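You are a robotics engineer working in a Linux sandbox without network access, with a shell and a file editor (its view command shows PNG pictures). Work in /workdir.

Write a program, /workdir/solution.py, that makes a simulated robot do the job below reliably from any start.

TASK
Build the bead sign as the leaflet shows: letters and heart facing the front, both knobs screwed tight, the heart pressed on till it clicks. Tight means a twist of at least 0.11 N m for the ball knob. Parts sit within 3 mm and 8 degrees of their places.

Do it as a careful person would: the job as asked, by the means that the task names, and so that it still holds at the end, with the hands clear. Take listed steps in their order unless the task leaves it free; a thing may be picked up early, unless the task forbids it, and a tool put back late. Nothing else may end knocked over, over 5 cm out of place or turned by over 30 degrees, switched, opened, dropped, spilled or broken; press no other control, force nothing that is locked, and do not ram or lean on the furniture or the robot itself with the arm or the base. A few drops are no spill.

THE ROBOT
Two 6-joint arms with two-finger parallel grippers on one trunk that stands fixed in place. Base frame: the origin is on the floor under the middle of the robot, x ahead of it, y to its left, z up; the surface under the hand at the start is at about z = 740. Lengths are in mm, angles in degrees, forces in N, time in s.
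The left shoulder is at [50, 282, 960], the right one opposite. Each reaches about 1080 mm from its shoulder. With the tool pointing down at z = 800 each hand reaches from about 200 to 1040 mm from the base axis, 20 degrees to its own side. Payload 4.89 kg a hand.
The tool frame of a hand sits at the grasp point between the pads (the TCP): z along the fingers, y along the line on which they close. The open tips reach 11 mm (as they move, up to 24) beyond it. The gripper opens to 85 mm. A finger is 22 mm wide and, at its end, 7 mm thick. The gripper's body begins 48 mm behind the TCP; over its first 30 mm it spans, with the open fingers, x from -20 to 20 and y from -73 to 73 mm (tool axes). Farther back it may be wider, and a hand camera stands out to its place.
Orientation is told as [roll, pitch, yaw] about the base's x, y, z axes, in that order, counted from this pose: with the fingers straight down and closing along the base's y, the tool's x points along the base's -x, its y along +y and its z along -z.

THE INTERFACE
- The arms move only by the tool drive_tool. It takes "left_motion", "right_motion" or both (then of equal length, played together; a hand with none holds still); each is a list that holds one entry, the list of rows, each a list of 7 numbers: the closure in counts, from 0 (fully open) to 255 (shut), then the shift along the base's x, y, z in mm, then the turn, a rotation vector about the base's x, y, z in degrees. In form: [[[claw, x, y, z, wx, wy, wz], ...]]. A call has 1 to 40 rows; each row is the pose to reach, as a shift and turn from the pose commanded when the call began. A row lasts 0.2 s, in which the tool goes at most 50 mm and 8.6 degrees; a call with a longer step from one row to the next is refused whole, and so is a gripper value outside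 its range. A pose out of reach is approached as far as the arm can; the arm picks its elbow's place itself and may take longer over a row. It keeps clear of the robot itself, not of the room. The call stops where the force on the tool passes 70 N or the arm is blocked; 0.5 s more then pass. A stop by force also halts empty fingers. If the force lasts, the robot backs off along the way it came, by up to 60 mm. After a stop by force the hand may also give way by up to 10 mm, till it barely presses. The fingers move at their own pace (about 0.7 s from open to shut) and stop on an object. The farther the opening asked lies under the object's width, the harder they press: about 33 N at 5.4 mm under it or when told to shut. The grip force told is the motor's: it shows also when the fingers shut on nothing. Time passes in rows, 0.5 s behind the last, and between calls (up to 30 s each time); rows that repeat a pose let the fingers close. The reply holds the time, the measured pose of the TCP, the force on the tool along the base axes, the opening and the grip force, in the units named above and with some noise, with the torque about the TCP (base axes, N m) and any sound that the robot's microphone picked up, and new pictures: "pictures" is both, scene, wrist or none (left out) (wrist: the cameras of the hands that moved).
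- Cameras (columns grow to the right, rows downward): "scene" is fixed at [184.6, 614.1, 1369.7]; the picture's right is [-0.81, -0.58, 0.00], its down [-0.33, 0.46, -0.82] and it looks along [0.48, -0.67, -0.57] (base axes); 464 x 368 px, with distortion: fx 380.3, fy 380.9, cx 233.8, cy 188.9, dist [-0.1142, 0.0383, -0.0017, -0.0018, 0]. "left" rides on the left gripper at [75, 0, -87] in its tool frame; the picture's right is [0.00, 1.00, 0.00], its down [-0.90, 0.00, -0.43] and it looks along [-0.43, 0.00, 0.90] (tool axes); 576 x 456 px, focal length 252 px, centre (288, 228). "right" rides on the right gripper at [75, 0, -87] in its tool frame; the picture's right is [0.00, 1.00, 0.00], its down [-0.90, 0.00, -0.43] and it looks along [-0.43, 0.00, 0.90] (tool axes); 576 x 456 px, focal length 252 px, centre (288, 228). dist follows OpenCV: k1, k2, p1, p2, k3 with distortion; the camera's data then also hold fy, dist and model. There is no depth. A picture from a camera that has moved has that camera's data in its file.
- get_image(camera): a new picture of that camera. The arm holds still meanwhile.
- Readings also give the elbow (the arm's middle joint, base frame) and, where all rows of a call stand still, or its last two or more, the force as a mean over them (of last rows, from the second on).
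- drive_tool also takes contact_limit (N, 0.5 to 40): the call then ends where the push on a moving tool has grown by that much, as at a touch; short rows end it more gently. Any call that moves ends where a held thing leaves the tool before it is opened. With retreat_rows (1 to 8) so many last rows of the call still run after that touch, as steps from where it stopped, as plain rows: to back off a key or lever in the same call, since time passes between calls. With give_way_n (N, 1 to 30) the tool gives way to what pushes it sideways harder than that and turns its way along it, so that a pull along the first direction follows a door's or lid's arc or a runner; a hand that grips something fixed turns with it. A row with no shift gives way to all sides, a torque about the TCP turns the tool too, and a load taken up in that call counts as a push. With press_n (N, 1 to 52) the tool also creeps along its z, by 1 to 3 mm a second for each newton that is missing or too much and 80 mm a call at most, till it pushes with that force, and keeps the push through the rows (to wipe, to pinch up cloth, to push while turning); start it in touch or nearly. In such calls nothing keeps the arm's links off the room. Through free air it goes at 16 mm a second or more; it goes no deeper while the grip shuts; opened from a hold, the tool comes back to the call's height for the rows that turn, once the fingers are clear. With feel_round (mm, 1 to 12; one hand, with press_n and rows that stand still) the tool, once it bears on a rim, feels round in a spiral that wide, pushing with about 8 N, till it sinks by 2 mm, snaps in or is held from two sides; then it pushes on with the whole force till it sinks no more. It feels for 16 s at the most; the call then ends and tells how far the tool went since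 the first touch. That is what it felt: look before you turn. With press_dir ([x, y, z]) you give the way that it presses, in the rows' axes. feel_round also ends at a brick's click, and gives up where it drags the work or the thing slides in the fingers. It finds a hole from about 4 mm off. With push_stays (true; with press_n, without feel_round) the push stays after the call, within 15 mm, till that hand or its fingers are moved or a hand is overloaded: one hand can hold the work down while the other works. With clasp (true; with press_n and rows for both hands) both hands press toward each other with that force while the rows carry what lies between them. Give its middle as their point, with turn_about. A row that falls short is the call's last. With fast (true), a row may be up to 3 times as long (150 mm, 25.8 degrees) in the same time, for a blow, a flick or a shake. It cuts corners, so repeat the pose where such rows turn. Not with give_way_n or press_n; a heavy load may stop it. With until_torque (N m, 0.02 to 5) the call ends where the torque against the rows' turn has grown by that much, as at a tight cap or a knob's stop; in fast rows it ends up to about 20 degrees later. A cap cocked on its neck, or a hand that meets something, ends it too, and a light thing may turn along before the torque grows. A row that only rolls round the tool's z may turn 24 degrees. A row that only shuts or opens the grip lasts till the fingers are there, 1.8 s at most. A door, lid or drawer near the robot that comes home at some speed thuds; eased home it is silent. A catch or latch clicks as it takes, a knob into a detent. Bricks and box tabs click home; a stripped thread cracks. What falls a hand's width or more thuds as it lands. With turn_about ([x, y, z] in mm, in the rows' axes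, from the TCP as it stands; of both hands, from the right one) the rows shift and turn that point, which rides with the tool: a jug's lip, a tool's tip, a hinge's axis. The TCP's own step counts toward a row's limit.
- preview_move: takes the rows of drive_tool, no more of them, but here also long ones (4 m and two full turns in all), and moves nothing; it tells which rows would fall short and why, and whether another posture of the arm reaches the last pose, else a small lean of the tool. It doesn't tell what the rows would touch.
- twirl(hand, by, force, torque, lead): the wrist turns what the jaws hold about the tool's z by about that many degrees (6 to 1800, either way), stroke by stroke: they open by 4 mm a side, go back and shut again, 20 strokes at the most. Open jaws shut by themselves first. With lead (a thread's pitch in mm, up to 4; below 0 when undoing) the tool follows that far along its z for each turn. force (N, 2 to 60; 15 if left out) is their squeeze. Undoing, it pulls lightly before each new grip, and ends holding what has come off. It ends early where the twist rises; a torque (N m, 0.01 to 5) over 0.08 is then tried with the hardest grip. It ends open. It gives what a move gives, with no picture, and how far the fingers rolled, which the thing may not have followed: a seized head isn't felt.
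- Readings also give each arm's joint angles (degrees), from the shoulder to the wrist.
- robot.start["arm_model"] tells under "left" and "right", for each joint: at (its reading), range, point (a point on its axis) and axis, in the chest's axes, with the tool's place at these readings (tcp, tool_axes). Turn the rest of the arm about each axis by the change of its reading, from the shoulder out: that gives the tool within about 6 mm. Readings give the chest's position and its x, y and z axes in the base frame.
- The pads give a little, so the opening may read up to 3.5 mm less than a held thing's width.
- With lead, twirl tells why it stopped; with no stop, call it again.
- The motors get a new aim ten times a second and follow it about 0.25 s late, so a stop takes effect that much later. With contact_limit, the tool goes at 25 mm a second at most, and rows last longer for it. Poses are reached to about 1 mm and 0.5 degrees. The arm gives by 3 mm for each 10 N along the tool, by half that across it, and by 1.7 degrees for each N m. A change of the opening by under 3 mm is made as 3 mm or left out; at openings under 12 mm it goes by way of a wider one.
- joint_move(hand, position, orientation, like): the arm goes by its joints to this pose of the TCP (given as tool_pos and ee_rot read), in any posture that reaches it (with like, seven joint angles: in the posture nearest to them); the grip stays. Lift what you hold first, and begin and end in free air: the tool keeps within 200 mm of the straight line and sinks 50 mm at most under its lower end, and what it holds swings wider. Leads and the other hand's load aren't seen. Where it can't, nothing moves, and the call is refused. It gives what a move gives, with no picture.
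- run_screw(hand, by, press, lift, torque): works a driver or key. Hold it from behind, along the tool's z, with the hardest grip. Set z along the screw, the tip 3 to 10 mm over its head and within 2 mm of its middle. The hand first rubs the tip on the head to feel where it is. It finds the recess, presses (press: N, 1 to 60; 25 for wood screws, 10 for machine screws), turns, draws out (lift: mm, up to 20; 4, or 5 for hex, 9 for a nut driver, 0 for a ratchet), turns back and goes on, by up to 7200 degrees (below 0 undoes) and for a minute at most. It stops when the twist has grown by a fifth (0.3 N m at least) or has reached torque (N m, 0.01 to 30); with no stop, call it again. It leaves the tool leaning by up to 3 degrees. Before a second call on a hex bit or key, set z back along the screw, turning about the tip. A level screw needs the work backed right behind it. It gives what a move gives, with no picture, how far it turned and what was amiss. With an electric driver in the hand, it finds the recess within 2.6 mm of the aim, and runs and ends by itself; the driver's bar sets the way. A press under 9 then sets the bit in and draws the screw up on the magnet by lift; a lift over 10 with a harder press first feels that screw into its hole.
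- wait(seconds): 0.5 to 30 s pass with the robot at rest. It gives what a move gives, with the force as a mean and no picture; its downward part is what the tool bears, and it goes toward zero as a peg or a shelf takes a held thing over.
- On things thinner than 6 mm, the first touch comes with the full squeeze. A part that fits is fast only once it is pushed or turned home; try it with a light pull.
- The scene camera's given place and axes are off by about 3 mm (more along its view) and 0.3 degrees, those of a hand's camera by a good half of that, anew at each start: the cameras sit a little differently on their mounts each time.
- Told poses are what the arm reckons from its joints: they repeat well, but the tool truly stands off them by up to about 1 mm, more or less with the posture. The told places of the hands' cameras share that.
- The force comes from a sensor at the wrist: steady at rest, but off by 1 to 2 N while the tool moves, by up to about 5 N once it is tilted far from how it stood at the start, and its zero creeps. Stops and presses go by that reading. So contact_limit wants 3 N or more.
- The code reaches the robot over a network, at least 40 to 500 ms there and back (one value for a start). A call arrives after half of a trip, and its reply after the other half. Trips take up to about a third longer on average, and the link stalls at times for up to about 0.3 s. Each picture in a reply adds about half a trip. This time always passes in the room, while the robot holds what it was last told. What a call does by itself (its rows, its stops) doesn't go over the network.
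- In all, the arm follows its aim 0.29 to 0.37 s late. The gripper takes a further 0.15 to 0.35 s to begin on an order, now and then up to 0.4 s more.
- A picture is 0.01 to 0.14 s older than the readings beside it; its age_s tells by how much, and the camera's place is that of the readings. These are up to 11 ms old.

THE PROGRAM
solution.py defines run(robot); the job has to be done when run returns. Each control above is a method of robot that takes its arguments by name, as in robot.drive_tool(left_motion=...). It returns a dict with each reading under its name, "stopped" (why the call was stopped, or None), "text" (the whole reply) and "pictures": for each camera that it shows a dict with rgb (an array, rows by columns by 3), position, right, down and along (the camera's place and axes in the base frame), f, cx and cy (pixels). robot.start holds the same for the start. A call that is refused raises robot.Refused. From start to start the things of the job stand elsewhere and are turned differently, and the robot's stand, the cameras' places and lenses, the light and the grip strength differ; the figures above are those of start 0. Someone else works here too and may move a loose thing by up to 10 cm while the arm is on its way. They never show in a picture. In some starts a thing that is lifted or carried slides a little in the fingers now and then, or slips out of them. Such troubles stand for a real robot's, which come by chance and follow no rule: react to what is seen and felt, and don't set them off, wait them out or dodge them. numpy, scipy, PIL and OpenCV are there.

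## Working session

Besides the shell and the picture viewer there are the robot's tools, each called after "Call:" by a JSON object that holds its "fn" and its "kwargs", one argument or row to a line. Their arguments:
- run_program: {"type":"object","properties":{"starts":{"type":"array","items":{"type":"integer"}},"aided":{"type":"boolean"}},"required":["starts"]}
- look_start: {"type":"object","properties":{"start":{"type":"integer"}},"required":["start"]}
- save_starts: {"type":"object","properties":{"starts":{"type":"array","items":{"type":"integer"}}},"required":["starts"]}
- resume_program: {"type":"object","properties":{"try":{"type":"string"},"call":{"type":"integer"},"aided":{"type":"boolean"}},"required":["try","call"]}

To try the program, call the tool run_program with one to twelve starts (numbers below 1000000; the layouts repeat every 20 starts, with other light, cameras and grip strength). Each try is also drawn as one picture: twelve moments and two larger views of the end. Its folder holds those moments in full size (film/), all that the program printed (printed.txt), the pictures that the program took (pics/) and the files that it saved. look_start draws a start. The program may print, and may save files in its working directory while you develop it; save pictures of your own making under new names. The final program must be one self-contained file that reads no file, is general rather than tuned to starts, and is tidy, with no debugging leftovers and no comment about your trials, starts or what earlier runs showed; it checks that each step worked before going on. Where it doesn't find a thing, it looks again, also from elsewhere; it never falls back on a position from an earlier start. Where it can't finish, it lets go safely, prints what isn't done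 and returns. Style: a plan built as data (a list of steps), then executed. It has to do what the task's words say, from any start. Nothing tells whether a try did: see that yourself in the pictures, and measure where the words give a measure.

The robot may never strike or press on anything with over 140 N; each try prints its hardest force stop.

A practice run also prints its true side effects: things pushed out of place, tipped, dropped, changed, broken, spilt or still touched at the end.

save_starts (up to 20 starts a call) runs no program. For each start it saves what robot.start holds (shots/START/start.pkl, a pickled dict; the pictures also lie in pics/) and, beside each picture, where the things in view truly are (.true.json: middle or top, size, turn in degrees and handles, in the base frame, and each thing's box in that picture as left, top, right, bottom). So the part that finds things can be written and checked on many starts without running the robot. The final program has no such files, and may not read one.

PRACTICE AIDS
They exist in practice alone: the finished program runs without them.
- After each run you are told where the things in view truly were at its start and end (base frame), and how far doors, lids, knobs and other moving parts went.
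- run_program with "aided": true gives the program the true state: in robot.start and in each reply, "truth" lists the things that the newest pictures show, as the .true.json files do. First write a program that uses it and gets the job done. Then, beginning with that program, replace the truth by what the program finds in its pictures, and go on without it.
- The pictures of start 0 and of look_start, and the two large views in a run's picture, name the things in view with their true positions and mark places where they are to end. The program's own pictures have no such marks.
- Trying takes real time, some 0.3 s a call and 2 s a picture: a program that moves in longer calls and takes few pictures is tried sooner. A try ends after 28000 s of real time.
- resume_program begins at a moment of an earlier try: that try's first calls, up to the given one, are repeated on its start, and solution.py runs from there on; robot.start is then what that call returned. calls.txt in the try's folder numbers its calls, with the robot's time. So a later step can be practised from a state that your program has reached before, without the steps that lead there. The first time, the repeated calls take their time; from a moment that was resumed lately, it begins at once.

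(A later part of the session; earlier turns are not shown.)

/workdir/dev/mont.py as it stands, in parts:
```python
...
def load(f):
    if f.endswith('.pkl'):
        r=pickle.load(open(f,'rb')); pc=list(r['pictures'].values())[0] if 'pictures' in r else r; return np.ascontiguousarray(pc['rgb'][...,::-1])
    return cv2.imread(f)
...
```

```bash
cd /workdir && cat src/b_hand.py
```

```text
# ---------------------------------------------------------------- free space

CELL = 3.0
GRID_X, GRID_Y = np.arange(150, 1200, CELL), np.arange(-900, 750, CELL)
LEVELS = np.array([0.0, 12, 25, 40, 60, 80, 100, 125, 150, 180, 220, 270])


class Room:
    """Heights of all that isn't part of the kit. Space counts as taken until the table is seen through it."""

    def __init__(self):
        self.cells = np.dstack(np.meshgrid(GRID_X, GRID_Y, [TABLE], indexing="ij"))
        self.height = np.full(self.cells.shape[:2], np.inf)

    def carve(self, view, kit):
        for hue, region in (("table", True), ("blue", self.cells[..., 1] > 0)):
            bare = cv2.morphologyEx((view.hues == HUE_INDEX[hue]).astype(np.uint8), cv2.MORPH_OPEN, np.ones((5, 5)))
            _, labels, stats, _ = cv2.connectedComponentsWithStats(bare)
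            bare = (bare > 0) & (stats[labels, cv2.CC_STAT_AREA] > 1500)
            bare = (bare | (cv2.dilate(view.paint(kit), np.ones((11, 11))) > 0)) & (view.margin > 3)
            for level in LEVELS:
                todo = (self.height > level) & region
                clear = view.lookup(bare, view.project(self.cells[todo] + level * UP))
                self.height[todo] = np.where(clear, level, self.height[todo])

    def heights(self):
        """Nothing stands before the table, and what is tall on it (the leaflet) leans away."""
        free, x = self.height == 0, GRID_X[:, None]
        last_free = np.maximum.accumulate(np.where(free, x, -np.inf), axis=0)
        before = np.isinf(last_free) & free.any(axis=0) & (x < 550)
        return np.where(before, 0.0, np.minimum(self.height, 70 + 2.2 * (x - last_free)))


class Space:
    """For each level, the distance to the nearest thing that rises above it; below zero inside one."""

    def __init__(self, room, solids=()):
        tops = np.zeros(room.height.shape, np.float32)
        for solid in sorted(solids, key=lambda solid: solid[:, 2].max()):
            corners = np.round((solid[:, 1::-1] - (GRID_Y[0], GRID_X[0])) / CELL * 8).astype(np.int32)
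            cv2.fillConvexPoly(tops, cv2.convexHull(corners), float(solid[:, 2].max() - TABLE), shift=3)
        tops = np.maximum(tops, room.heights())
        masks = [(tops > level).astype(np.uint8) for level in LEVELS]
        self.distance = CELL * np.array([cv2.distanceTransform(1 - mask, cv2.DIST_L2, 5)
                                         - cv2.distanceTransform(mask, cv2.DIST_L2, 5) for mask in masks])

    def gaps(self, centres, radii):
        level = np.searchsorted(LEVELS, centres[:, 2] - radii - TABLE - 8, side="right") - 1
        i = np.clip(np.round((centres[:, 0] - GRID_X[0]) / CELL), 0, len(GRID_X) - 1).astype(int)
        j = np.clip(np.round((centres[:, 1] - GRID_Y[0]) / CELL), 0, len(GRID_Y) - 1).astype(int)
        return self.distance[np.maximum(level, 0), i, j] - radii


# ---------------------------------------------------------------- the arms

DOWN = np.diag([-1.0, 1.0, -1.0])
UPPER_ARM, FOREARM, ARM_OFFSET, WRIST_LINK, HAND_LENGTH = 425.0, 392.0, 134.0, 100.0, 242.0
FULL_REACH, FULL_ROLL, FULL_FOLD, WIDE = 810.0, 166.0, 0.76, 85.0


class Setback(Exception):
    """Something went otherwise than meant."""


def facing(yaw, pitch=0.0, roll=0.0):
    return Rotation.from_euler("xyz", [roll, pitch, yaw], degrees=True).as_matrix() @ DOWN


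def lean(tool):
    return angle_between(tool.R[:, 2], -UP)


def apart(a, b):
    """Distance and angle between two poses."""
    return np.linalg.norm(a.p - b.p), np.linalg.norm(turn_vector(a.R @ b.R.T))


@functools.cache
def gripper_balls(opening):
    """Balls (x, y, z, radius) that fill the fingers, and others for the body and the camera."""
    tip, half = tip_reach(opening), opening / 2
    fingers = [(x, side * (half + radius), tip - back, radius) for side in (-1, 1) for x in (-7.5, 0, 7.5)
               for back, radius in ((3.5, 3.5), (15, 6), (33, 7))]
    body = [(x, side * y, z, 12) for side in (-1, 1) for x in (-6, 6)
            for y, z in ((half + 4, tip - 54), (half + 22, tip - 56), (half / 3 + 45, -80))]
    body += [(0, 0, -72, 22), (0, 0, -105, 38), (0, 0, -160, 42), (72, -14, -104, 22), (72, 14, -104, 22)]
    return np.array(fingers, float), np.array(body, float)


class Hand:
    """One arm with its gripper and camera."""

    def __init__(self, robot, side):
        self.robot, self.side = robot, side
        self.outward = 1 if side == "left" else -1
        self.shoulder = np.array([60.0, 420.0 * self.outward, 960.0])
        self.home = Pose([340, 340 * self.outward, 1060], facing(0))
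        self.other_arm = self.skeleton(self.home) * (1, -1, 1)      # where it waits
        self.barred = []    # poses that turned out to be out of reach
        self.camera = Camera()
        self.held = None    # the part in the fingers, with its pose in the tool frame
        self.heard = ""
        self.note(robot.start)
        self.aim, self.opening = self.pose, round(self.width)

    def note(self, reply):
        roll, pitch, yaw = reply[f"{self.side}_ee_rot"]
        self.pose = Pose(reply[f"{self.side}_tool_pos"], facing(yaw, pitch, roll))
        self.width = reply[f"{self.side}_gripper_width"]
        self.force = np.array(reply[f"{self.side}_contact_force"])
        self.heard += str(reply.get("heard") or "")

    def load(self):
        return [self.pose(solid) for solid in self.held.solids()] if self.held else []

    # ---- what the arm can do

    def heading(self, tool):
        offset = tool.p - HAND_LENGTH * tool.R[:, 2] - self.shoulder
        aside = math.asin(min(ARM_OFFSET / math.hypot(*offset[:2]), 1.0))
        return bearing(offset) + self.outward * math.degrees(aside)

    def posture(self, tool):
        """Points along the wrist and forearm, the arm's stretch, the last joint's angle,
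        and how far the hand folds back toward the forearm."""
        heading = math.radians(self.heading(tool))
        across = np.array([-math.sin(heading), math.cos(heading), 0.0])
        link = unit(np.cross(across, tool.R[:, 2]))
        wrist = tool.p - HAND_LENGTH * tool.R[:, 2]
        corner = wrist + WRIST_LINK * link
        end = corner + self.outward * ARM_OFFSET * across
        stretch = np.linalg.norm(end - self.shoulder)
        along = (end - self.shoulder) / stretch
        foot = min((stretch ** 2 + UPPER_ARM ** 2 - FOREARM ** 2) / (2 * stretch), UPPER_ARM)
        elbow = self.shoulder + foot * along + math.sqrt(UPPER_ARM ** 2 - foot ** 2) * np.cross(along, across)
        points = np.array([wrist, corner, *np.linspace(end, elbow, 4)])
        return points, stretch, bearing(link @ tool.R), self.outward * across @ tool.R[:, 2]

    def skeleton(self, tool):
        return np.vstack([self.posture(tool)[0], tool([(0, 0, 0), (0, 0, -80), (0, 0, -160), (60, 0, -100)])])

    def crowding(self, tool, opening, space):
        """Grows as the arm or its load nears an obstacle; about 10 at a touch."""
        fingers, body = gripper_balls(opening)
        skeleton = self.skeleton(tool)
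        groups = [(tool(fingers[:, :3]), fingers[:, 3], 9), (tool(body[:, :3]), body[:, 3], 16),
                  (skeleton[:6], 55.0, 25)]
        to_other_arm = cdist(skeleton, self.other_arm).min() - 165
        if to_other_arm < 0 or min((centres[:, 2] - radii).min() for centres, radii, _ in groups) < TABLE + 1:
            return math.inf
        if self.held:
            groups.append(((tool @ self.held.pose)(self.held.shape.probes), 0.0, 12))
        gaps = [space.gaps(centres, radii).min() / wanted for centres, radii, wanted in groups]
        return sum(10 * max(1 - gap, 0) ** 2 for gap in [*gaps, to_other_arm / 45])

    def strain(self, tool, opening, space):
        """How awkward a pose is; infinite out of reach or where something is in the way."""
        _, stretch, roll, fold = self.posture(tool)
        if not 260 < stretch < FULL_REACH or abs(roll) > FULL_ROLL or fold > FULL_FOLD or lean(tool) > 80:
            return math.inf
        if any(np.less(apart(tool, pose), (90, 20)).all() for pose in self.barred):
            return math.inf
        crowding = self.crowding(tool, opening, space)
        if crowding > 20:
            return math.inf
        return crowding + (max(stretch - 740, 0) / 50) ** 2 + (roll / 130) ** 2 + (max(fold - 0.6, 0) / 0.1) ** 2

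    def effort(self, tool):
        """A small cost for being far from a pose."""
        distance, angle = apart(self.aim, tool)
        return distance / 1000 + min(angle, 60) / 150

    def within_reach(self, tool):
        while self.posture(tool)[1] > FULL_REACH - 4:
            tool = tool.shifted(4 * unit((self.shoulder - tool.p) * (1, 1, 0)))
        return tool

    def route(self, stops, step, swing=6.0):
        """Poses along straight legs between stops, never turning through the last joint's limit."""
        def angles(pose):
            roll, pitch, yaw = Rotation.from_matrix(pose.R @ DOWN).as_euler("xyz", degrees=True)
            heading = self.heading(pose)
            return np.array([heading + wrap(yaw - heading), pitch, roll])

        poses = []
        for start, end in zip(stops, stops[1:]):
            first, last = angles(start), angles(end)
            count = math.ceil(max(np.linalg.norm(end.p - start.p) / step, np.linalg.norm(last - first) / swing))
            poses += [Pose(start.p + (end.p - start.p) * k / count, facing(*(first + (last - first) * k / count)))
                      for k in range(1, count + 1)]
        return poses or [stops[-1]]

    # ---- moving

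    def motion(self, poses):
        rows, last = [], np.zeros(3)
        for pose in poses:
            short = turn_vector(pose.R @ self.aim.R.T)
            last = min((short, short - 360 * unit(short)), key=lambda vector: np.linalg.norm(vector - last))
            rows.append([float(v) for v in (255 * (1 - self.opening / WIDE), *(pose.p - self.aim.p), *last)])
        return {f"{self.side}_motion": [rows]}

    def reaches(self, stops):
        poses = self.route([self.aim, *stops], 120, 25)
        return "fall short" not in self.robot.preview_move(**self.motion(poses))["text"]

    def drive(self, poses, **options):
        """One call. Keeps track of the commanded pose, and notices a lost load."""
        reply, width = self.robot.drive_tool(**self.motion(poses), **options), self.width
        self.note(reply)
        aim = poses[-1]
        if reply["stopped"]:
            aim = min(self.route([self.aim, *poses], 0.3, 0.3), key=lambda pose: sum(apart(pose, self.pose)))
        distance, angle = apart(self.pose, aim)
        trust = 1.0 if distance > 1.5 or angle > 1.0 else 0.15
        self.aim = Pose(aim.p + trust * (self.pose.p - aim.p), turn(trust * turn_vector(self.pose.R @ aim.R.T)) @ aim.R)
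        if self.held and (self.width < width / 3 or "left the tool" in (reply["stopped"] or "")):
            kind, self.held = self.held.kind, None
            raise Setback(f"the {kind} slipped out of the fingers")
        return reply

    def move(self, *stops):
        poses = self.route([self.aim, *stops], 18 if self.held else 35)
        for first in range(0, len(poses), 20):
            chunk = poses[first:first + 20]
            reply = self.drive(chunk + chunk[-1:])
            if reply["stopped"]:
                raise Setback(f"the {self.side} arm was stopped: {reply['stopped']}")
            if np.greater(apart(self.pose, chunk[-1]), (10, 6)).any():
                raise Setback(f"the {self.side} arm fell short")

    def feel(self, goal, limit, step=4.0):
        """Goes straight toward a pose until something pushes back; tells whether it did."""
        poses = self.route([self.aim, goal], max(step, apart(self.aim, goal)[0] / 38))
        return bool(self.drive(poses, contact_limit=limit)["stopped"])

    def ways_to(self, goal, space):
        """Ways up, across and down to a pose, with a cost for the detour. A load is best kept low."""
        start = self.aim
        for rise, back in itertools.product((0, 40, 80, 120, 170, 230), (0, 90, 180)):
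            z = max(start.p[2], goal.p[2]) + rise
            if rise and z > 1130:
                return
            first, last = (self.within_reach(pose.shifted((z - pose.p[2]) * UP)) for pose in (start, goal))
            across = self.route([first, last], 20)
            yield (rise + back) / 60, [first, across[len(across) // 2].shifted([-back, 0, 0]), last, goal]
            if self.held and rise == back == 0:
                low = [pose.shifted((start.p[2] - z) * UP) for pose in across]
                barrier = next((pose for pose in low if self.crowding(pose, self.opening, space) > 1), low[-1])
                i = next(i for i, pose in enumerate(low) if apart(pose, barrier)[0] < 60)
                yield -1, [low[i], across[i], last, goal]

    def travel(self, goal, space):
        """Takes the least crowded way to a pose."""
        ways = []
        for detour, stops in self.ways_to(goal, space):
            poses = self.route([self.aim, *stops[:3]], 20, 12)[1:] or stops[2:3]
            worst = max(self.crowding(pose, self.opening, space) + 3 * (self.posture(pose)[1] > FULL_REACH)
                        for pose in poses)
            ways.append((detour + worst, stops))
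        ways.sort(key=lambda way: way[0])
        for cost, stops in ways[:5]:
            if cost < ways[0][0] + 5 and self.reaches(stops):
                return self.move(*stops)
        self.barred.append(goal)
        raise Setback(f"the {self.side} arm has no way there")

    def overfly(self, goal):
        """Goes straight up to the height of a pose that is above everything, then across."""
        self.rise(max(goal.p[2] - self.aim.p[2], 0), goal)

    def rise(self, height, *onward):
        self.move(self.within_reach(self.aim.shifted(height * UP)), *onward)

    def set_fingers(self, opening):
        if opening != self.opening:
            self.opening = opening
            self.drive([self.aim] * 3)

    def release(self):
        width, self.held = self.width, None
        self.set_fingers(min(round(width + 12), WIDE))

    def twirl(self, by, torque):
        """Turns a knob along its thread; returns how far, and why it stopped."""
        self.held = None
        reply = self.robot.twirl(hand=self.side, by=by, torque=torque, lead=math.copysign(THREAD_PITCH, by))
        self.note(reply)
        self.aim, self.opening = self.pose, round(self.width)
        return abs(reply.get("fingers rolled", 0.0)), reply["stopped"] or ""

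    def clicked(self):
        return "snap" in self.heard or "click" in self.heard

    def picture(self):
        reply = self.drive([self.aim] * 2, pictures="wrist")
        return View(reply["pictures"][self.side], self.pose.p, self.width, self.camera)
```

```bash
cd /workdir && cat src/c_job.py | head -480
```

```text
# ---------------------------------------------------------------- choosing grasps

STANDOFF = Pose([0, 0, -60])


@dataclass
class Move:
    """A way to carry a part: it is taken at pick and held at grip (tool frame) on its way to goal."""
    cost: float = math.inf
    hand: Hand = None
    pick: Pose = None
    grip: Pose = None
    goal: Pose = None
    width: float = 0.0


def alike(thing):
    """All poses that mean the same for a part."""
    spins = {BEAD: range(0, 360, 15), KNOB: range(0, 360, 15), RAIL: (0, 180), HEART: (0, 180)}
    flips = (0, 180) if thing.shape is BEAD or thing.kind == "O block" and thing.pose.tilt > 10 else (0,)
    return [Pose(thing.pose.p, thing.pose.R @ turn([0, flip, 0]) @ turn([0, 0, spin]))
            for flip in flips for spin in spins.get(thing.shape, (0,))]


def turned_like(thing, pose):
    """Of the poses with the same outline as a block's or the base's, the one nearest to another."""
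    return min((thing.pose @ Pose([0, 0, 0], way) for way in WAYS[thing.shape]), key=lambda own: apart(own, pose)[1])


def grasps(shape, pose, axes, pitches):
    """Tool poses and widths, with the fingers closing along those of the part's axes that are level."""
    past_peg = 22 if shape is RAIL and pose.tilt > 10 else 0
    for axis, sign, pitch in itertools.product(axes, (1, -1), pitches):
        closing, width = sign * pose.R[:, axis], shape.widths[axis]
        if abs(closing[2]) < (0.7 if past_peg else 0.1):
            R = facing(bearing(closing) - 90, pitch)
            aside = np.clip(-10 * R[2, 0], -5, 5)     # toward the pads' lower corner
            depth = (pose.p[2] - TABLE - 2.5 - (11 - abs(aside)) * abs(R[2, 0])) / -R[2, 2]
            yield Pose(pose.p - R @ (aside + past_peg, 0, tip_reach(width) - min(shape.bite, depth)), R), width


def approach_opening(width):
    return round(width + 16)


# ---------------------------------------------------------------- what stands where

SURVEY = [("right", 540, -260), ("right", 760, -260), ("right", 760, -60), ("right", 580, -40),
          ("left", 560, 200), ("left", 740, 200)]
SURVEY_HEIGHT = 1060

# How likely a tap ends so, by how far hole and tip are apart.
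NEARLY_IN, ON_THE_RIM = ((0.3, 0.7, 1.3, 2.2), (0.1, 1, 1, 0.03)), ((0.3, 0.7, 1.2, 1.6), (0.02, 0.1, 0.8, 1))


class Bench:
    """The two hands and what they have seen."""

    def __init__(self, robot):
        self.troubles = (Setback, robot.Refused, ValueError, cv2.error)     # the last two: a senseless picture
        self.hands = {side: Hand(robot, side) for side in ("left", "right")}
        self.room = Room()
        self.base = None
        self.loose = []     # parts on the table
        self.built = []     # parts on the base, posed in its frame
        self.begun = None   # the latest step whose part has been over the base
        self.outlooks = []  # poses from which sides were looked at
        self.heart_home = False
        self.chance = np.random.default_rng(0)

    def mounted(self):
        return [self.base.pose(solid) for thing in self.built for solid in thing.solids()]

    def solids(self, without=None):
        solids = [solid for thing in self.loose if thing is not without for solid in thing.solids()]
        if self.base and self.base is not without:
            solids += self.base.solids() + [self.base.pose(rod) for rod in RODS] + self.mounted()
        return solids

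    def space(self, without=None):
        return Space(self.room, self.solids(without))

    def send_home(self, hand):
        if apart(hand.aim, hand.home)[0] > 20:
            hand.overfly(hand.home)

    def make_way_for(self, hand):
        for other in self.hands.values():
            if other is not hand:
                self.send_home(other)

    def bring(self, hand, tool):
        self.make_way_for(hand)
        hand.travel(tool, self.space())

    # ---- looking

    def look(self, hand):
        """Takes a picture and brings the list of loose parts up to date."""
        view = hand.picture()
        hidden = view.paint(self.mounted() + hand.load())
        for new in detect(view):
            if new.shape is BASE:
                self.enter_base(new, hand.load())
            elif not view.lookup(hidden, view.project(new.pose.p)):
                self.enter(new)
        for thing in list(self.loose):
            if thing.view is not view and not view.lookup(hidden, view.project(thing.pose.p)):
                self.recheck(thing, view)
        for thing in self.loose:
            near = np.linalg.norm(thing.pose.p - view.eye.p) < 240
            if thing.view is view and thing.shape in WAYS and (near or thing.shape is BLOCK and not thing.read):
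                screens = [Screen(solid) for solid in self.solids(thing) + hand.load()]
                (read_sides if thing.shape is BLOCK else read_round)(view, thing, screens)
        if self.base and not self.base.read:
            read_sides(view, self.base, [Screen(solid) for solid in self.solids(self.base)])
        return view

    def enter_base(self, new, load):
        if not self.base:
            self.base = new
        elif np.linalg.norm(new.pose.p - self.base.pose.p) > 8 or abs(wrap(new.pose.yaw - self.base.pose.yaw, 180)) > 4:
            self.refit_base(new.view, [turned_like(new, self.base.pose)], load)

    def refit_base(self, view, guesses, load):
        """Once it is known, the base counts as moved only if its edges clearly say so."""
        def agreement(pose, slack, spans):
            parts = [pose(solid) for thing in self.built for solid in thing.solids()]
            return fit([view], "base", pose, slack, spans, screens=parts + load)

        _, before = agreement(self.base.pose, (0.7, 0.7, 0.4, 0.03, 0.03, 0.3), (2, 2))
        bar = max(0.65, before + 0.2)
        for guess in guesses:
            if bar < 1:
                pose, agreeing = agreement(guess, ON_TABLE, (8, 5, 3, 2, 2))
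                if agreeing > bar:
                    self.base.pose, bar = pose, agreeing

    def enter(self, new):
        self.loose = [old for old in self.loose if old.kind == new.kind or apart(old.pose, new.pose)[0] > 14]
        same = [thing for thing in self.loose if thing.kind == new.kind]
        for old in same:
            if np.linalg.norm(old.pose.p - new.pose.p) < 14:
                if new.shape is BLOCK:
                    new.pose = turned_like(new, old.pose)
                    if apart(new.pose, old.pose)[1] > 12:
                        old.read, old.ways = False, None
                elif not new.shape.period:
                    new.pose = new.shape.resting(new.pose.p, old.pose.R)
                old.pose, old.score, old.view = new.pose, new.score, new.view
                return
        self.loose.append(new)
        self.room.carve(new.view, new.solids())
        missing = KINDS[new.kind][2] - sum(thing.kind == new.kind for thing in self.built)
        if len(same) >= missing:
            self.forget(min(same + [new], key=lambda thing: (thing.view is new.view, thing.score)))

    def forget(self, thing):
        self.loose = [other for other in self.loose if other is not thing]

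    def recheck(self, thing, view):
        """For a part that wasn't made out where it is believed to be."""
        core = thing.pose(0.5 * thing.shape.points)
        if view.share(core, "table") > 0.6:
            self.forget(thing)
        elif view.share(core, KINDS[thing.kind][1]) > 0.6:
            guesses = [thing.pose]
            if thing.shape is RAIL:
                guesses = [RAIL.resting(thing.pose.p, turn([0, 0, thing.pose.yaw + spin]) @ stance)
                           for stance in STANCES[RAIL] for spin in (0, 180)]
            fits = [fit([view], thing.kind, guess, ON_TABLE, screens=self.solids(thing)) for guess in guesses]
            pose, agreeing = max(fits, key=lambda fitted: fitted[1] - 2 * oddness(view, Thing(thing.kind, fitted[0])))
            if agreeing > 0.55:
                thing.pose, thing.view = pose, view

    def sweep(self, enough, yaws):
        """Looks over the table from above until it has seen enough."""
        for yaw, (side, x, y) in itertools.product(yaws, SURVEY):
            if enough():
                return
            hand = self.hands[side]
            self.make_way_for(hand)
            hand.set_fingers(WIDE)
            hand.overfly(hand.within_reach(Pose([x, y, SURVEY_HEIGHT], facing(yaw, 10))))
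            view = self.look(hand)
            self.room.carve(view, self.solids())

    def survey(self):
        self.sweep(lambda: False, (0,))
        self.sweep(lambda: self.base, (60, -60))
        if not self.base:
            raise Setback("the base is not to be seen")

    def calibrate(self, side):
        """Learns how a hand's camera sits on its mount, from views all round the base."""
        if not self.base:
            self.survey()
        hand, views = self.hands[side], []
        self.make_way_for(hand)
        centre = hand.within_reach(Pose([*self.base.pose.p[:2], 1040], facing(0)))
        for yaw, z in ((-135, 1040), (-90, 965), (-30, 1040), (30, 965), (90, 1040), (135, 965)):
            self.bring(hand, Pose([*centre.p[:2], z], facing(hand.heading(centre) + yaw)))
            views.append(self.look(hand))
        pose, agreeing = fit(views, "base", self.base.pose, ON_TABLE, (8, 5, 3, 2, 2, 2), calibrate=True)
        if agreeing < 0.6:
            hand.camera.mount, self.base = CAMERA_MOUNT, None
            raise Setback("the pictures of the base disagree")
        self.base.pose = pose

    def face(self, point, sides, depth, screens):
        """Brings a camera before one of the sides of something: one that is easy to see, and not as before."""
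        space, screens, looks = self.space(), [Screen(solid) for solid in screens], []
        for side, hand, askew, pitch, height in itertools.product(
                sides, self.hands.values(), (0, -30, 30), (-25, -10), (120, 180)):
            middle = point + depth * side
            tool = Pose(middle + height * UP, facing(bearing(-side) + askew, pitch))
            cost = hand.strain(tool, WIDE, space) + hand.effort(tool) + abs(askew) / 30 + pitch / 10 + height / 100
            corners = middle + np.array([15 * (i * np.cross(side, UP) + j * UP) for i in (-1, 1) for j in (-1, 1)])
            cost += 5 * any(screen.hides(tool(CAMERA_MOUNT.p), corners).any() for screen in screens)
            cost += sum(2 * np.less(apart(tool, old), (70, 50)).all() for old in self.outlooks[-8:])
            looks.append((cost + self.chance.random(), hand, tool))
        cost, hand, tool = min(looks, key=lambda look: look[0])
        if math.isinf(cost):
            raise Setback("no camera can be brought there")
        self.outlooks.append(tool)
        hand.set_fingers(WIDE)
        self.bring(hand, tool)
        return hand

    def read(self, thing):
        """Looks at one more side of a part; tells whether it was made out."""
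        point, depth = np.array([*thing.pose.p[:2], TABLE + 20]), 45 if thing.shape is BASE else 21
        return self.look(self.face(point, telling_sides(thing), depth, self.solids(thing))) is thing.view

    def read_base(self):
        for _ in range(6):
            if self.base.read:
                return
            self.read(self.base)
        raise Setback("the hearts on the base are not to be seen")

    def find(self, kind):
        def candidates():
            return [thing for thing in self.loose if thing.kind == kind]

        self.sweep(candidates, (0, 60, -60))
        if not candidates():
            raise Setback(f"no {kind} is to be seen")
        return min(candidates(), key=lambda thing: np.linalg.norm(thing.pose.p - self.base.pose.p))

    # ---- fetching

    def best_move(self, thing, goals, around, at_goal, headroom, steepest, axes=(1,)):
        """The least awkward way to take a part to one of the goals, each of which has a cost of its own."""
        best, rail = Move(), thing.shape is RAIL
        pitches = range(-50, 51, 10) if steepest > 10 and not rail else (0,)
        for hand, pose in itertools.product(self.hands.values(), alike(thing)):
            for pick, width in grasps(thing.shape, pose, axes, pitches):
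                grip, opening, cost = pick.inverse() @ pose, approach_opening(width), None
                for goal, extra in goals:
                    place = goal @ grip.inverse()
                    if lean(place) > steepest or abs(place.R[2, 1]) > 0.1 and not rail:
                        continue
                    if cost is None:
                        cost = hand.effort(pick) + lean(pick) / 15 + (lean(pick) / 30) ** 2 + max(
                            hand.strain(tool, opening, around) for tool in (pick, pick @ STANDOFF))
                    if cost + extra < best.cost:
                        total = cost + extra + (lean(place) / 45) ** 2 + max(
                            hand.strain(tool, opening, at_goal) for tool in (place, place.shifted(headroom * UP)))
                        if total < best.cost:
                            best = Move(total, hand, pick, grip, goal, width)
        return best

    def free_spot(self, space, shape, side):
        """Finds a place well inside the table and far from everything, in the middle (side 0) or before one arm.

        Returns a function that gives the pose of a part just above it, by its yaw and the way it lies.
        """
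        x, y = np.meshgrid(GRID_X, GRID_Y, indexing="ij")
        size = np.linalg.norm(shape.points[:, :2], axis=1).max()
        inland = CELL * cv2.distanceTransform((self.room.height == 0).astype(np.uint8), cv2.DIST_L2, 5)
        room = np.minimum(space.distance[0] - size, 65) + np.minimum(space.distance[4], 150) / 3
        away = np.hypot(x - 560, y - 180 * side)
        worth = (room + 3 * np.minimum(inland - size, 55) - away / 8 - np.maximum(away - 270, 0)
                 + 6 * self.chance.random(x.shape))
        if side and not shape.period:   # it may roll
            worth += np.minimum(inland, 200) / 3
        xy = x.flat[worth.argmax()], y.flat[worth.argmax()]
        return lambda yaw, R: shape.resting(xy, turn([0, 0, yaw]) @ R).shifted(6 * UP)

    def choose(self, thing, step):
        """The move that takes a part to its seat, or else to a place where it is better to take.

        A part that has tipped over is stood up there, if need be in several goes.
        """
        shape, seat = thing.shape, self.base.pose @ step.seat
        around, bare = self.space(thing), Space(self.room)

        def direct(part):
            return self.best_move(part, [(seat, 0)], around, bare, step.hover, 75 if shape is HEART else 5)

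        def relay(part, goals):
            return self.best_move(part, goals, around, around, 60, 55, shape.widths)

        def priced(ways, onward):
            goals = [spot(yaw, R) for yaw in range(0, 360, 45) for R in ways]
            return [(goal, 3 + min(onward(Thing(thing.kind, goal.shifted(-6 * UP))).cost, 30)) for goal in goals]

        move = direct(thing)
        if move.cost < 8:
            return move, True
        rolls = not shape.period and thing.pose.tilt > 10
        spot = self.free_spot(around, shape, rolls * np.sign(thing.pose.p[1]))
        standing = priced([UPRIGHT] + [HEART_LYING] * (shape is HEART), direct)
        options = [move, relay(thing, standing)]
        if shape is RAIL and thing.pose.tilt > 10:      # it is rolled part of the way, and falls the rest
            rolled = turn([thing.pose.tilt - 45, 0, 0])
            options.append(relay(thing, [(spot(yaw, rolled).shifted(12 * UP), 0) for yaw in range(0, 360, 30)]))
        if options[1].cost > 14 and shape in WAYS and thing.pose.tilt > 10:
            ways = [thing.pose.R, turn([0, 90, 0]), turn([-90, 0, 0])]
            options.append(relay(thing, priced(ways, lambda part: relay(part, standing))))
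            if rolls:   # any grip will do to get a round part out into the open
                extra = 10 if around.gaps(thing.pose.p[None], 0.0)[0] < 40 else 60
                options.append(relay(Thing(thing.kind, Pose(thing.pose.p)), [(goal, extra) for goal, _ in standing]))
        best = min(options, key=lambda option: option.cost)
        if math.isinf(best.cost):
            raise Setback(f"the {thing.kind} is out of reach")
        return best, best is move

    def grasp(self, thing, move):
        hand = move.hand
        hand.set_fingers(approach_opening(move.width))
        if np.greater(apart(hand.aim, move.pick @ STANDOFF), (15, 16)).any():
            self.bring(hand, move.pick @ STANDOFF)
        hand.move(move.pick @ STANDOFF)
        self.forget(thing)
        if hand.feel(move.pick, 7) and apart(hand.pose, move.pick)[0] > 2.5:
            hand.rise(60)
            raise Setback(f"the fingers met something on their way to the {thing.kind}")
        hand.set_fingers(0)
        if not -5 < hand.width - move.width < 2:
            hand.release()
            hand.rise(60)
            raise Setback(f"the fingers missed the {thing.kind}")
        hand.held = Thing(thing.kind, move.grip.shifted((0, 0, hand.pose.p[2] - move.pick.p[2])))
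        hand.rise(55)

    def put_down(self, hand, goal):
        """Lets go only once the table is felt."""
        tool = goal @ hand.held.pose.inverse()
        self.bring(hand, tool.shifted(50 * UP))
        hand.move(tool.shifted(16 * UP))
        if not hand.feel(tool.shifted(-22 * UP), 3, 2):
            raise Setback(f"no table was felt under the {hand.held.kind}")
        thing = Thing(hand.held.kind, hand.held.shape.resting(goal.p, goal.R))
        if abs(tool.R[2, 1]) < 0.2:
            self.loose.append(thing)
        else:   # the lower finger needs room to open, and the part has yet to settle
            hand.rise(6)
        hand.release()
        hand.move(hand.aim @ STANDOFF)
        return thing

    def fetch(self, step):
        """Picks up a part for a step, from a fresh close look, and returns the hand that holds it."""
        for hand in self.hands.values():
            if hand.held and hand.held.kind == step.kind:
                return hand
        view, side_looks, approaches = None, 0, 0
        for _ in range(40):
            thing = self.find(step.kind)
            fresh = view is not None and thing.view is view
            unclear = thing.shape is BLOCK or not thing.shape.period and fresh and side_looks < 3
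            if unclear and not thing.read and telling_sides(thing):
                side_looks += 1
                if not self.read(thing) and side_looks % 3 == 0:
                    self.forget(thing)
                continue
            move, direct = self.choose(thing, step)
            hand, above = move.hand, move.pick @ STANDOFF
            if not fresh or approaches < 4 and np.greater(apart(hand.aim, above), (15, 16)).any():
                approaches += 1
                hand.set_fingers(approach_opening(move.width))
                self.bring(hand, above)
                view = self.look(hand)
                if thing.view is not view:
                    self.forget(thing)
                continue
            self.grasp(thing, move)
            if direct:
                return hand
            moved, side_looks, approaches = self.put_down(hand, move.goal), 0, 0
            if thing.shape is BLOCK and thing.read and max(thing.pose.tilt, move.goal.tilt) < 10:
                moved.read, moved.ways = True, thing.ways
        raise Setback(f"the {step.kind} could not be picked up")

    # ---- mounting

    def sight_base(self, hand, view):
        """Fits the base anew; returns its pose as this picture has it. Few edges tell its place lengthwise."""
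        pose, agreeing = fit([view], "base", self.base.pose, (0.15, 1.5, 0.2, 0.05, 0.05, 1), (3, 2.5, 2, 2),
                             screens=self.mounted() + hand.load(), axes=self.base.pose.R)
        if agreeing < 0.4:
            raise Setback("the base is not where it was")
        self.base.pose = BASE.resting(pose.p, turn([0, 0, pose.yaw]))
        return pose

    def sight_load(self, hand, view):
        """Measures how the held part sits; it may have slid or tipped in the fingers."""
        held, axes = hand.held, view.tool.R
        start = view.tool @ held.pose
        pose, agreeing = fit([view], held.kind, start, (2, 0.5, 0.25, 0.3, 0.5, 0.3), (4, 3, 2, 2), axes=axes)
        tip = 0.01 if held.shape is KNOB else 6
        slack, bar = (4, 2, 4, tip, tip, tip if held.shape.period else 0.01), agreeing + 0.1
        tilts = [(0, 0, 0)] + [(x, y, 0) for x in (-7, 7) for y in (-7, 7) if held.shape is not KNOB]
        for drop, tilt in itertools.product((0, 5, 10), tilts) if bar < 1 else ():
            guess = Pose(start.p - drop * UP, turn(axes @ tilt) @ start.R)
            slid, score = fit([view], held.kind, guess, slack, (7, 5, 3, 2, 2), axes=axes)
            if score > max(bar, 0.7) and (abs((slid.p - start.p) @ axes[:, 2]) > 2.5 or apart(slid, start)[1] > 3.5):
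                pose, agreeing, bar = slid, score, score
        if agreeing < 0.45 or held.shape is KNOB and apart(pose, start)[0] > 3:
            raise Setback(f"the {held.kind} sits askew in the fingers")
        held.pose = view.tool.inverse() @ pose

    def sight_crown(self, hand, view):
        """The base's pose as told by the rail, its peg and the knobs, seen from the side."""
        rail = Pose([0, 0, RAIL_LEVEL + RAIL.foot])
        pose, agreeing = fit([view], "crown", self.base.pose @ rail, (2, 2, 1.5, 0.1, 0.1, 0.7), screens=hand.load())
        if agreeing < 0.3:
            raise Setback("the rail is not where it was")
        return pose @ rail.inverse()

    def line_up(self, hand, step):
        """Measures the base and the held part in one picture; returns the part's seat."""
        shape = hand.held.shape
        tool = self.base.pose @ step.seat @ hand.held.pose.inverse()
        aside = {RAIL: (0, -45 * np.sign(tool.R[0, 1]), 0), BLOCK: (-18, 0, 0)}.get(shape, (0, 0, 0))
        self.bring(hand, tool.shifted(step.hover * UP + tool.R @ aside))
        self.begun = step
        view = hand.picture()
        self.sight_load(hand, view)
        seat = (self.sight_crown if shape is HEART else self.sight_base)(hand, view) @ step.seat
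        return Pose(seat(step.entry * UP) - step.entry * UP, (self.base.pose @ step.seat).R)

    def tap(self, hand, tool, entry, depth):
        """Lowers the held part gently from above a tip; returns how far it went on, and how it swerved."""
        hand.move(tool.shifted((entry + 4) * UP))
        above = hand.pose
        hand.feel(tool.shifted((entry - depth - 2.5) * UP), 4, 1.5)
        return tool.p[2] + entry - hand.pose.p[2], (hand.pose.p - above.p)[:2]

    def engage(self, hand, seat, entry, depth):
        """Taps the held part on the tips below it, at the likeliest place each time, till it goes on by depth.

        Returns the tool's pose at the seat as found.
        """
        held = hand.held
        play = {BEAD: 1.4, HEART: 2.0}.get(held.shape, 1.0)
        holes = np.array([(x, 0, -held.shape.foot) for x in (ROD_X[::3] if held.shape is RAIL else [0])])
        errors = play * self.chance.standard_t(4, (2000, 3)) * (0.7, 0.7, 0.2 if held.shape is RAIL else 0)
        errors[0] = 0
        guesses = [Pose(seat.p + (x, y, 0), turn([0, 0, twist]) @ seat.R) for x, y, twist in errors]
        spots = np.array([guess(holes)[:, :2] for guess in guesses])
        fits = np.linalg.norm(spots[:400, None] - spots, axis=3).max(axis=2) < 0.6 * play
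        taps, best, drawn = [], 0, 0.0
        for _ in range(14):
            tool = guesses[best] @ held.pose.inverse()
            sunk, swerve = self.tap(hand, tool, entry, depth)
            if sunk > depth:
                return tool
            if sunk < -1.2 and held.shape in (BEAD, BLOCK):
                ray = held.pose.p - CAMERA_MOUNT.p      # it hangs lower than it looked: farther along the line of sight
                held.pose, taps, sunk, drawn = held.pose.shifted(-sunk * ray / ray[2]), [], 0.0, 0.0
            offsets = spots - (hand.pose @ held.pose)(holes)[:, :2]
            miss, before = (np.linalg.norm(offsets + shift, axis=2).max(axis=1) for shift in (0, swerve))
            taps.append((sunk, miss / play))
            if sunk < 6:    # a chamfer draws the part toward the tip's middle
                drawn += 1.5 * (before - miss) * min(np.linalg.norm(swerve), 1.2)
```

```bash
cd /workdir && cat dev/mont.py; python3 - <<'E'
from PIL import Image
names=['344_right','353_right','359_right','363_right','373_right','376_right']
im=Image.new('RGB',(576*3,456*2))
for k,n in enumerate(names):
    im.paste(Image.open(f'runs/042_start153/pics/{n}.png'),(576*(k%3),456*(k//3)))
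im.save('/tmp/m.png')
import json
for n in names:
    j=json.load(open(f'runs/042_start153/pics/{n}.json')); print(n,j.get('position'))
E
```

```text
import sys,pickle,cv2,numpy as np
def load(f):
    if f.endswith('.pkl'):
        r=pickle.load(open(f,'rb')); pc=list(r['pictures'].values())[0] if 'pictures' in r else r; return np.ascontiguousarray(pc['rgb'][...,::-1])
    return cv2.imread(f)
def mont(fs,cols=3,crop=None,s=1,out='/workdir/v/a.png',gain=1.3):
    ims=[]
    for f in fs:
        im=load(f) if isinstance(f,str) else f
        if crop: im=im[crop[1]:crop[3],crop[0]:crop[2]]
        im=np.clip(cv2.resize(im,None,fx=s,fy=s,interpolation=cv2.INTER_CUBIC)*float(gain),0,255).astype('uint8')
        if isinstance(f,str): cv2.putText(im,f.split('/')[-1][:-4],(3,14),0,0.5,(0,255,255),1)
        ims.append(im)
    h=max(i.shape[0] for i in ims); w=max(i.shape[1] for i in ims)
    ims=[cv2.copyMakeBorder(i,0,h-i.shape[0],0,w-i.shape[1],0) for i in ims]
    while len(ims)%cols: ims.append(np.zeros_like(ims[0]))
    cv2.imwrite(out,np.vstack([np.hstack(ims[i:i+cols]) for i in range(0,len(ims),cols)]))
344_right [536.2, -388.0, 912.7]
353_right [616.2, -79.5, 1025.3]
359_right [615.7, -79.4, 1025.5]
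363_right [552.6, -440.1, 912.7]
373_right [621.7, -217.8, 1066.4]
376_right [576.9, -117.0, 1158.1]
```

View /tmp/m.png

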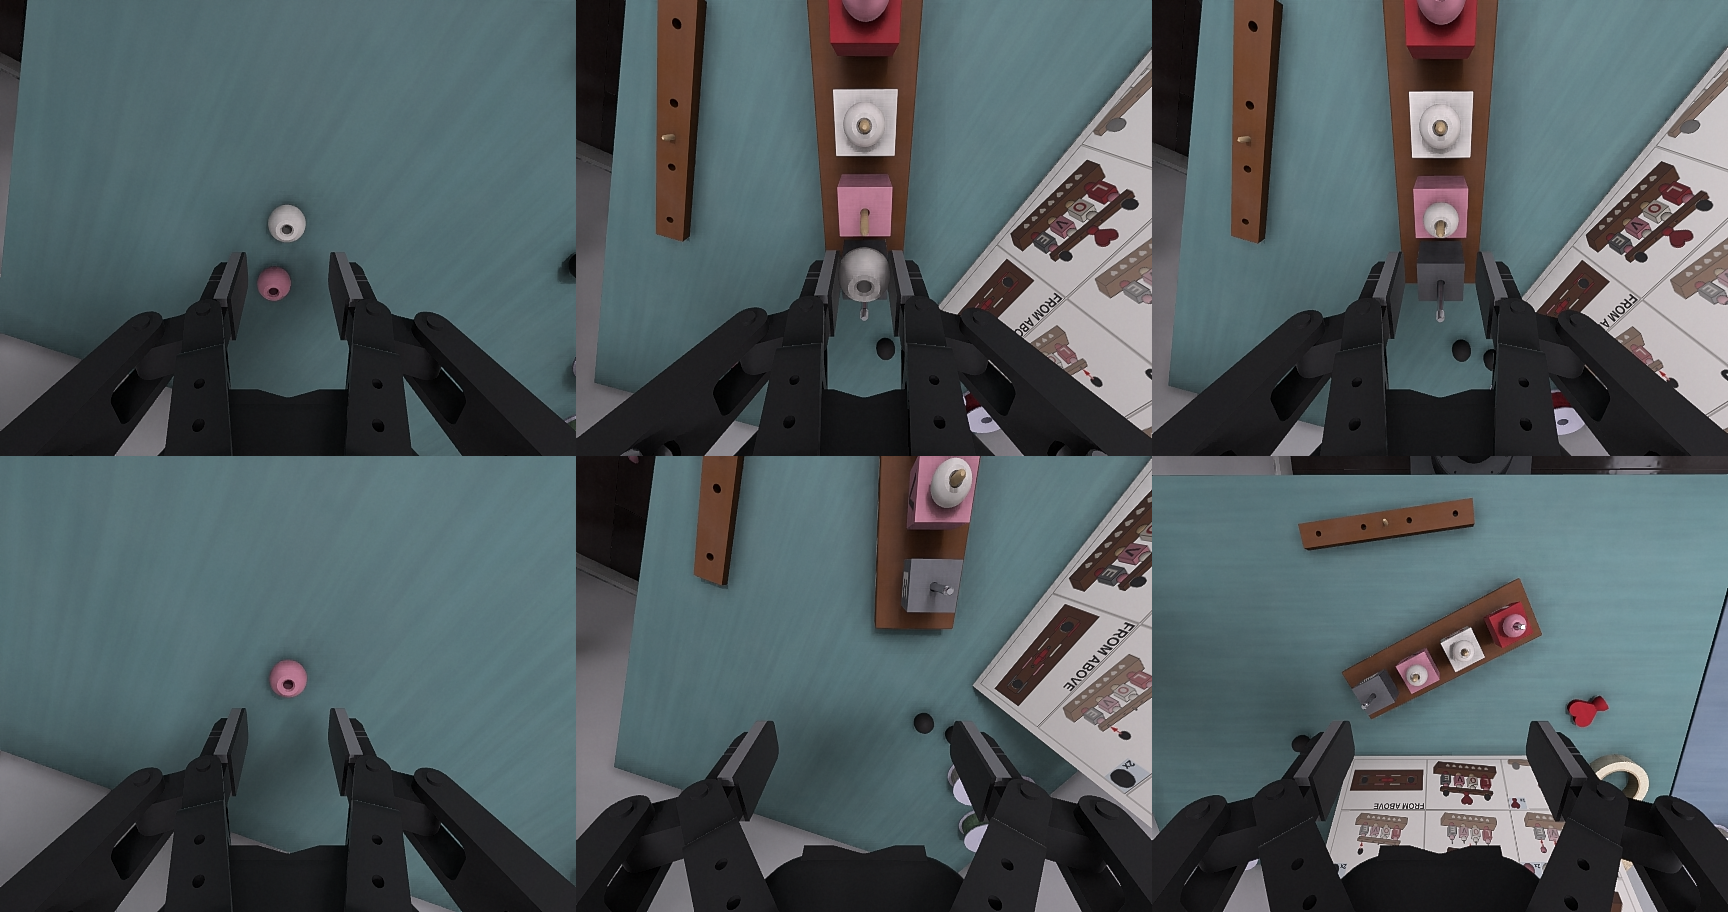

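```bash
cd /workdir && cat src/c_job.py | tail -n +481
```

```text
            rim = min(2, *(sunk for sunk, _ in taps))
            belief = np.prod([np.interp(miss, *(NEARLY_IN if sunk > rim + 1.2 else ON_THE_RIM))
                              for sunk, miss in taps], axis=0)
            best = (fits @ (belief * np.exp(drawn))).argmax()
            hand.rise(sunk + 2)
        raise Setback(f"the {held.kind} would not go on")

    def is_on(self, hand, step):
        """Looks whether a part is in its place, and if so counts it as built."""
        part, seat = Thing(step.kind, step.seat), self.base.pose @ step.seat
        self.built = [thing for thing in self.built if thing.pose is not step.seat]
        screens = self.mounted()
        self.built.append(part)
        view = self.look(hand)
        pose, agreeing = fit([view], step.kind, seat, (1, 1, 5, 0.3, 0.3, 5), screens=screens)
        coloured = view.share(pose(0.6 * part.shape.probes), KINDS[step.kind][1])
        if not (agreeing > 0.45 and coloured > 0.65 and apart(pose, seat)[0] < 9):
            self.built.remove(part)
        return part in self.built

    def check_on(self, hand, step):
        if not self.is_on(hand, step):
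            raise Setback(f"the {step.kind} is not in its place")

    def came_on(self, step):
        """Looks from the front or the back whether a part that was let go or lost over the base is on."""
        if self.begun is not step or any(hand.held for hand in self.hands.values()):
            return False
        sides = [sign * self.base.pose.R @ FRONT for sign in (1, -1)]
        return any(self.is_on(self.face(self.base.pose(step.seat.p), sides, 21, ()), step) for _ in range(2))

    def reach_over(self, pose, spins, opening):
        """Brings the better placed hand, pointing down, above a pose; returns it with the tool's pose there."""
        space = Space(self.room)
        ways = [(hand, Pose(pose.p, facing(pose.yaw + spin))) for hand in self.hands.values() for spin in spins]
        hand, tool = min(ways, key=lambda way: way[0].strain(way[1], opening, space) + way[0].effort(way[1]))
        self.bring(hand, tool.shifted(50 * UP))
        hand.set_fingers(opening)
        return hand, tool

    def thread(self, step):
        """Slides a bead, a block or the rail down its rods as far as the hand can follow."""
        if self.came_on(step):
            return
        hand = self.fetch(step)
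        tool = self.engage(hand, self.line_up(hand, step), step.entry, 11)
        palm_clear = TABLE + step.tip - 43 - tool.p[2]
        end = tool.shifted(max(palm_clear, -1) * UP)
        for _ in range(5):
            if not hand.feel(end, 6) or hand.pose.p[2] < end.p[2] + 3.5:
                break
            end = end.shifted((hand.pose.p - end.p + 0.2 * hand.force) * (1, 1, 0))
        hand.release()
        hand.move(tool.shifted(step.hover * UP))
        self.check_on(hand, step)

    def start_knob(self, step):
        """A knob drops only a little onto its rod, and no picture shows whether it has rolled in the fingers.
        So its underside is first felt on both sides of the hole.
        """
        hand = self.fetch(step)
        seat, knob, sunk = self.line_up(hand, step), hand.held, []
        for aside in (6, -6):
            sunk.append(self.tap(hand, seat @ knob.pose.inverse() @ Pose([0, aside, 0]), step.entry, 3)[0])
            hand.rise(6)
        roll = bearing((12, sunk[0] - sunk[1]))
        if abs(roll) > 5:
            knob.pose = Pose(knob.pose.p, turn([np.clip(roll, -10, 10), 0, 0]) @ knob.pose.R)
            hand.rise(30)
            self.set_aside(hand)
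            raise Setback("the knob had rolled in the fingers")
        return hand, self.engage(hand, seat, step.entry - np.mean(sunk), 1.3)

    def screw_on(self, step):
        """Turns a knob till it is tight; takes it off again if it binds too soon."""
        if self.came_on(step):
            above = self.base.pose @ step.seat @ Pose((tip_reach(KNOB.width) - KNOB.bite + 3) * UP)
            hand, tool = self.reach_over(above, range(0, 360, 30), approach_opening(KNOB.width))
            hand.feel(tool, 6)
        else:
            hand, tool = self.start_knob(step)
        knob, turned, stop = hand.held, 0.0, ""
        while turned < 3600 and not stop:
            more, stop = hand.twirl(1440, KNOB_TORQUE)
            turned += more if stop else max(more, 360)
            hand.move(Pose([*tool.p[:2], hand.aim.p[2]], facing(hand.aim.yaw + 180)))
        bound = knob and "twist" in stop and turned < 1200
        if bound:
            hand.twirl(-turned - 360, 2 * KNOB_TORQUE)
            hand.set_fingers(0)
            if not hand.feel(hand.aim.shifted(10 * UP), 4, 1):
                hand.held = knob
                raise Setback("the knob ran on askew")
        hand.set_fingers(approach_opening(KNOB.width))
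        hand.rise(40)
        if bound or "torque" not in stop:
            raise Setback(f"the knob did not come tight: {stop}")
        self.check_on(hand, step)

    def set_on(self, step):
        """Sets the heart on its peg. A hard push would slide the fingers down its lobes, and pull it off."""
        hand = self.fetch(step)
        seat, hand.heard = self.line_up(hand, step), ""
        tool = self.engage(hand, seat, step.entry, 8)
        if not hand.clicked():
            hand.feel(tool.shifted(-2 * UP), 6, 0.7)
        self.heart_home = hand.clicked()
        hand.release()
        hand.move(hand.aim @ STANDOFF)
        self.check_on(hand, step)

    def press_home(self, step):
        """Presses on the heart from above, a finger on each lobe, harder and harder till it clicks."""
        hand, tool = self.reach_over(self.base.pose @ step.seat @ Pose((14 + tip_reach(17)) * UP), (0, 180), 17)
        hand.move(tool.shifted(8 * UP))
        hand.heard = ""
        if hand.feel(tool.shifted(-4 * UP), 3, 1.5):
            for force in (15, 25, 38, 52):
                if not hand.clicked():
                    hand.drive([hand.aim] * 5, press_n=force)
        self.heart_home = hand.clicked()
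        hand.rise(50)
        if not self.heart_home:
            raise Setback("the heart did not click")

    def press_on(self, step):
        if not self.came_on(step):
            self.set_on(step)
        if not self.heart_home:
            self.press_home(step)
        if not self.came_on(step):
            raise Setback("the heart did not stay on")

    def clear_hands(self):
        for hand in self.hands.values():
            self.send_home(hand)

    # ---- after a setback

    def set_aside(self, hand):
        """Puts a held part back on the table, the way up that it lay."""
        shape, now = hand.held.shape, hand.aim @ hand.held.pose
        space = self.space()
        spot = self.free_spot(space, shape, hand.outward)
        ways = [max(WAYS[BLOCK], key=lambda way: way[2] @ now.R[2])]
        if shape in STANCES:
            ways = [stance @ turn([0, 0, spin]) for stance in STANCES[shape][:3] for spin in (0, 180)]

        def cost(goal):
            tool = goal @ hand.held.pose.inverse()
            return hand.strain(tool, approach_opening(hand.width), space) + hand.effort(tool) + lean(tool) / 30

        self.put_down(hand, min((spot(yaw, R) for yaw in range(0, 360, 20) for R in ways), key=cost))

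    def recover(self, attempt):
        """Backs the hands off, and looks where a lost part has gone and whether the base has moved."""
        for hand in self.hands.values():
            if hand.aim.p[2] < TABLE + 240:
                with contextlib.suppress(Setback):
                    hand.rise(TABLE + 240 - hand.aim.p[2])
        for hand in self.hands.values():
            if hand.held and attempt % 2 == 0:
                self.set_aside(hand)
        hand = max(self.hands.values(), key=lambda hand: apart(hand.aim, hand.home)[0])
        if not hand.held:
            hand.set_fingers(WIDE)
            self.look(hand)
        if self.base:
            self.bring(hand, hand.within_reach(Pose([*self.base.pose.p[:2], SURVEY_HEIGHT], facing(0, 10))))
            nudges = itertools.product((0, -12, 12), (0, -15, 15, -30, 30), (0, -6, 6, -12, 12))
            guesses = [self.base.pose @ Pose([x, y, 0], turn([0, 0, yaw])) for x, y, yaw in nudges]
            self.refit_base(self.look(hand), guesses, hand.load())

    def let_go(self):
        """Puts down what is held and takes the hands away, as far as that can be done."""
        for hand in self.hands.values():
            for _ in range(3):
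                with contextlib.suppress(*self.troubles):
                    if hand.held:
                        self.set_aside(hand)
                    self.send_home(hand)


# ---------------------------------------------------------------- the plan

@dataclass
class Seat:
    """A part's place on the base: its underside at (x, 0, z), on a rod or peg that ends at tip."""
    kind: str
    x: float
    z: float
    tip: float
    yaw: float = 0.0

    def seat(self):
        return Pose([self.x, 0, self.z + KINDS[self.kind][0].foot], turn([0, 0, self.yaw]))

    @property
    def entry(self):
        """How far above its seat the part meets the tip."""
        return self.tip - self.z

    @property
    def hover(self):
        return max(ROD_TOP) + 25 - self.z


def row(kinds, z):
    return [(Bench.thread, Seat(kind, x, z, tip)) for kind, x, tip in zip(kinds, ROD_X, ROD_TOP)]


PLAN = [
    (Bench.survey,),
    (Bench.calibrate, "left"),
    (Bench.calibrate, "right"),
    (Bench.read_base,),
    *row(("red bead", "beige bead", "beige bead", "red bead"), BASE_HEIGHT),
    *row(("L block", "O block", "V block", "E block"), BASE_HEIGHT + BEAD_HEIGHT),
    *row(("pink bead", "white bead", "white bead", "pink bead"), BASE_HEIGHT + BEAD_HEIGHT + BLOCK_SIZE),
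    (Bench.thread, Seat("rail", 0, RAIL_LEVEL, ROD_TOP[0])),
    (Bench.screw_on, Seat("knob", ROD_X[0], TOP_LEVEL, ROD_TOP[0])),
    (Bench.screw_on, Seat("knob", ROD_X[3], TOP_LEVEL, ROD_TOP[3])),
    (Bench.press_on, Seat("heart", 0, TOP_LEVEL, TOP_LEVEL + PEG_HEIGHT, 90)),
    (Bench.clear_hands,),
]
ATTEMPTS = 7


def carry_out(bench, action, *arguments):
    """Tries a step a few times; tells whether it worked."""
    for attempt in range(ATTEMPTS):
        try:
            if attempt:
                bench.recover(attempt)
            action(bench, *arguments)
            return True
        except bench.troubles as trouble:
            print(f"Setback: {trouble}")
    return False


def describe(action, *arguments):
    return " ".join([action.__name__.replace("_", " "), *(getattr(what, "kind", what) for what in arguments)])


def run(robot):
    bench = Bench(robot)
    for number, step in enumerate(PLAN):
        if not carry_out(bench, *step):
            bench.let_go()
            print("Not done:", "; ".join(describe(*rest) for rest in PLAN[number:]))
            return
    print("The sign is built.")
```

```bash
cd /workdir && cmp solution.py dev/bak/final_042.py && python3 - <<'E'
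from PIL import Image, ImageDraw
import glob
runs=[142,149,157,159,160]
im=Image.new('RGB',(576*3,456*2))
for k,n in enumerate(runs):
    f=sorted(glob.glob(f'runs/042_start{n}/pics/*.png'))[-1]
    p=Image.open(f).convert('RGB'); ImageDraw.Draw(p).text((4,4),str(n),fill=(255,255,0))
    im.paste(p,(576*(k%3),456*(k//3)))
im.save('/tmp/m.png')
E
```

```text
(no output)
```

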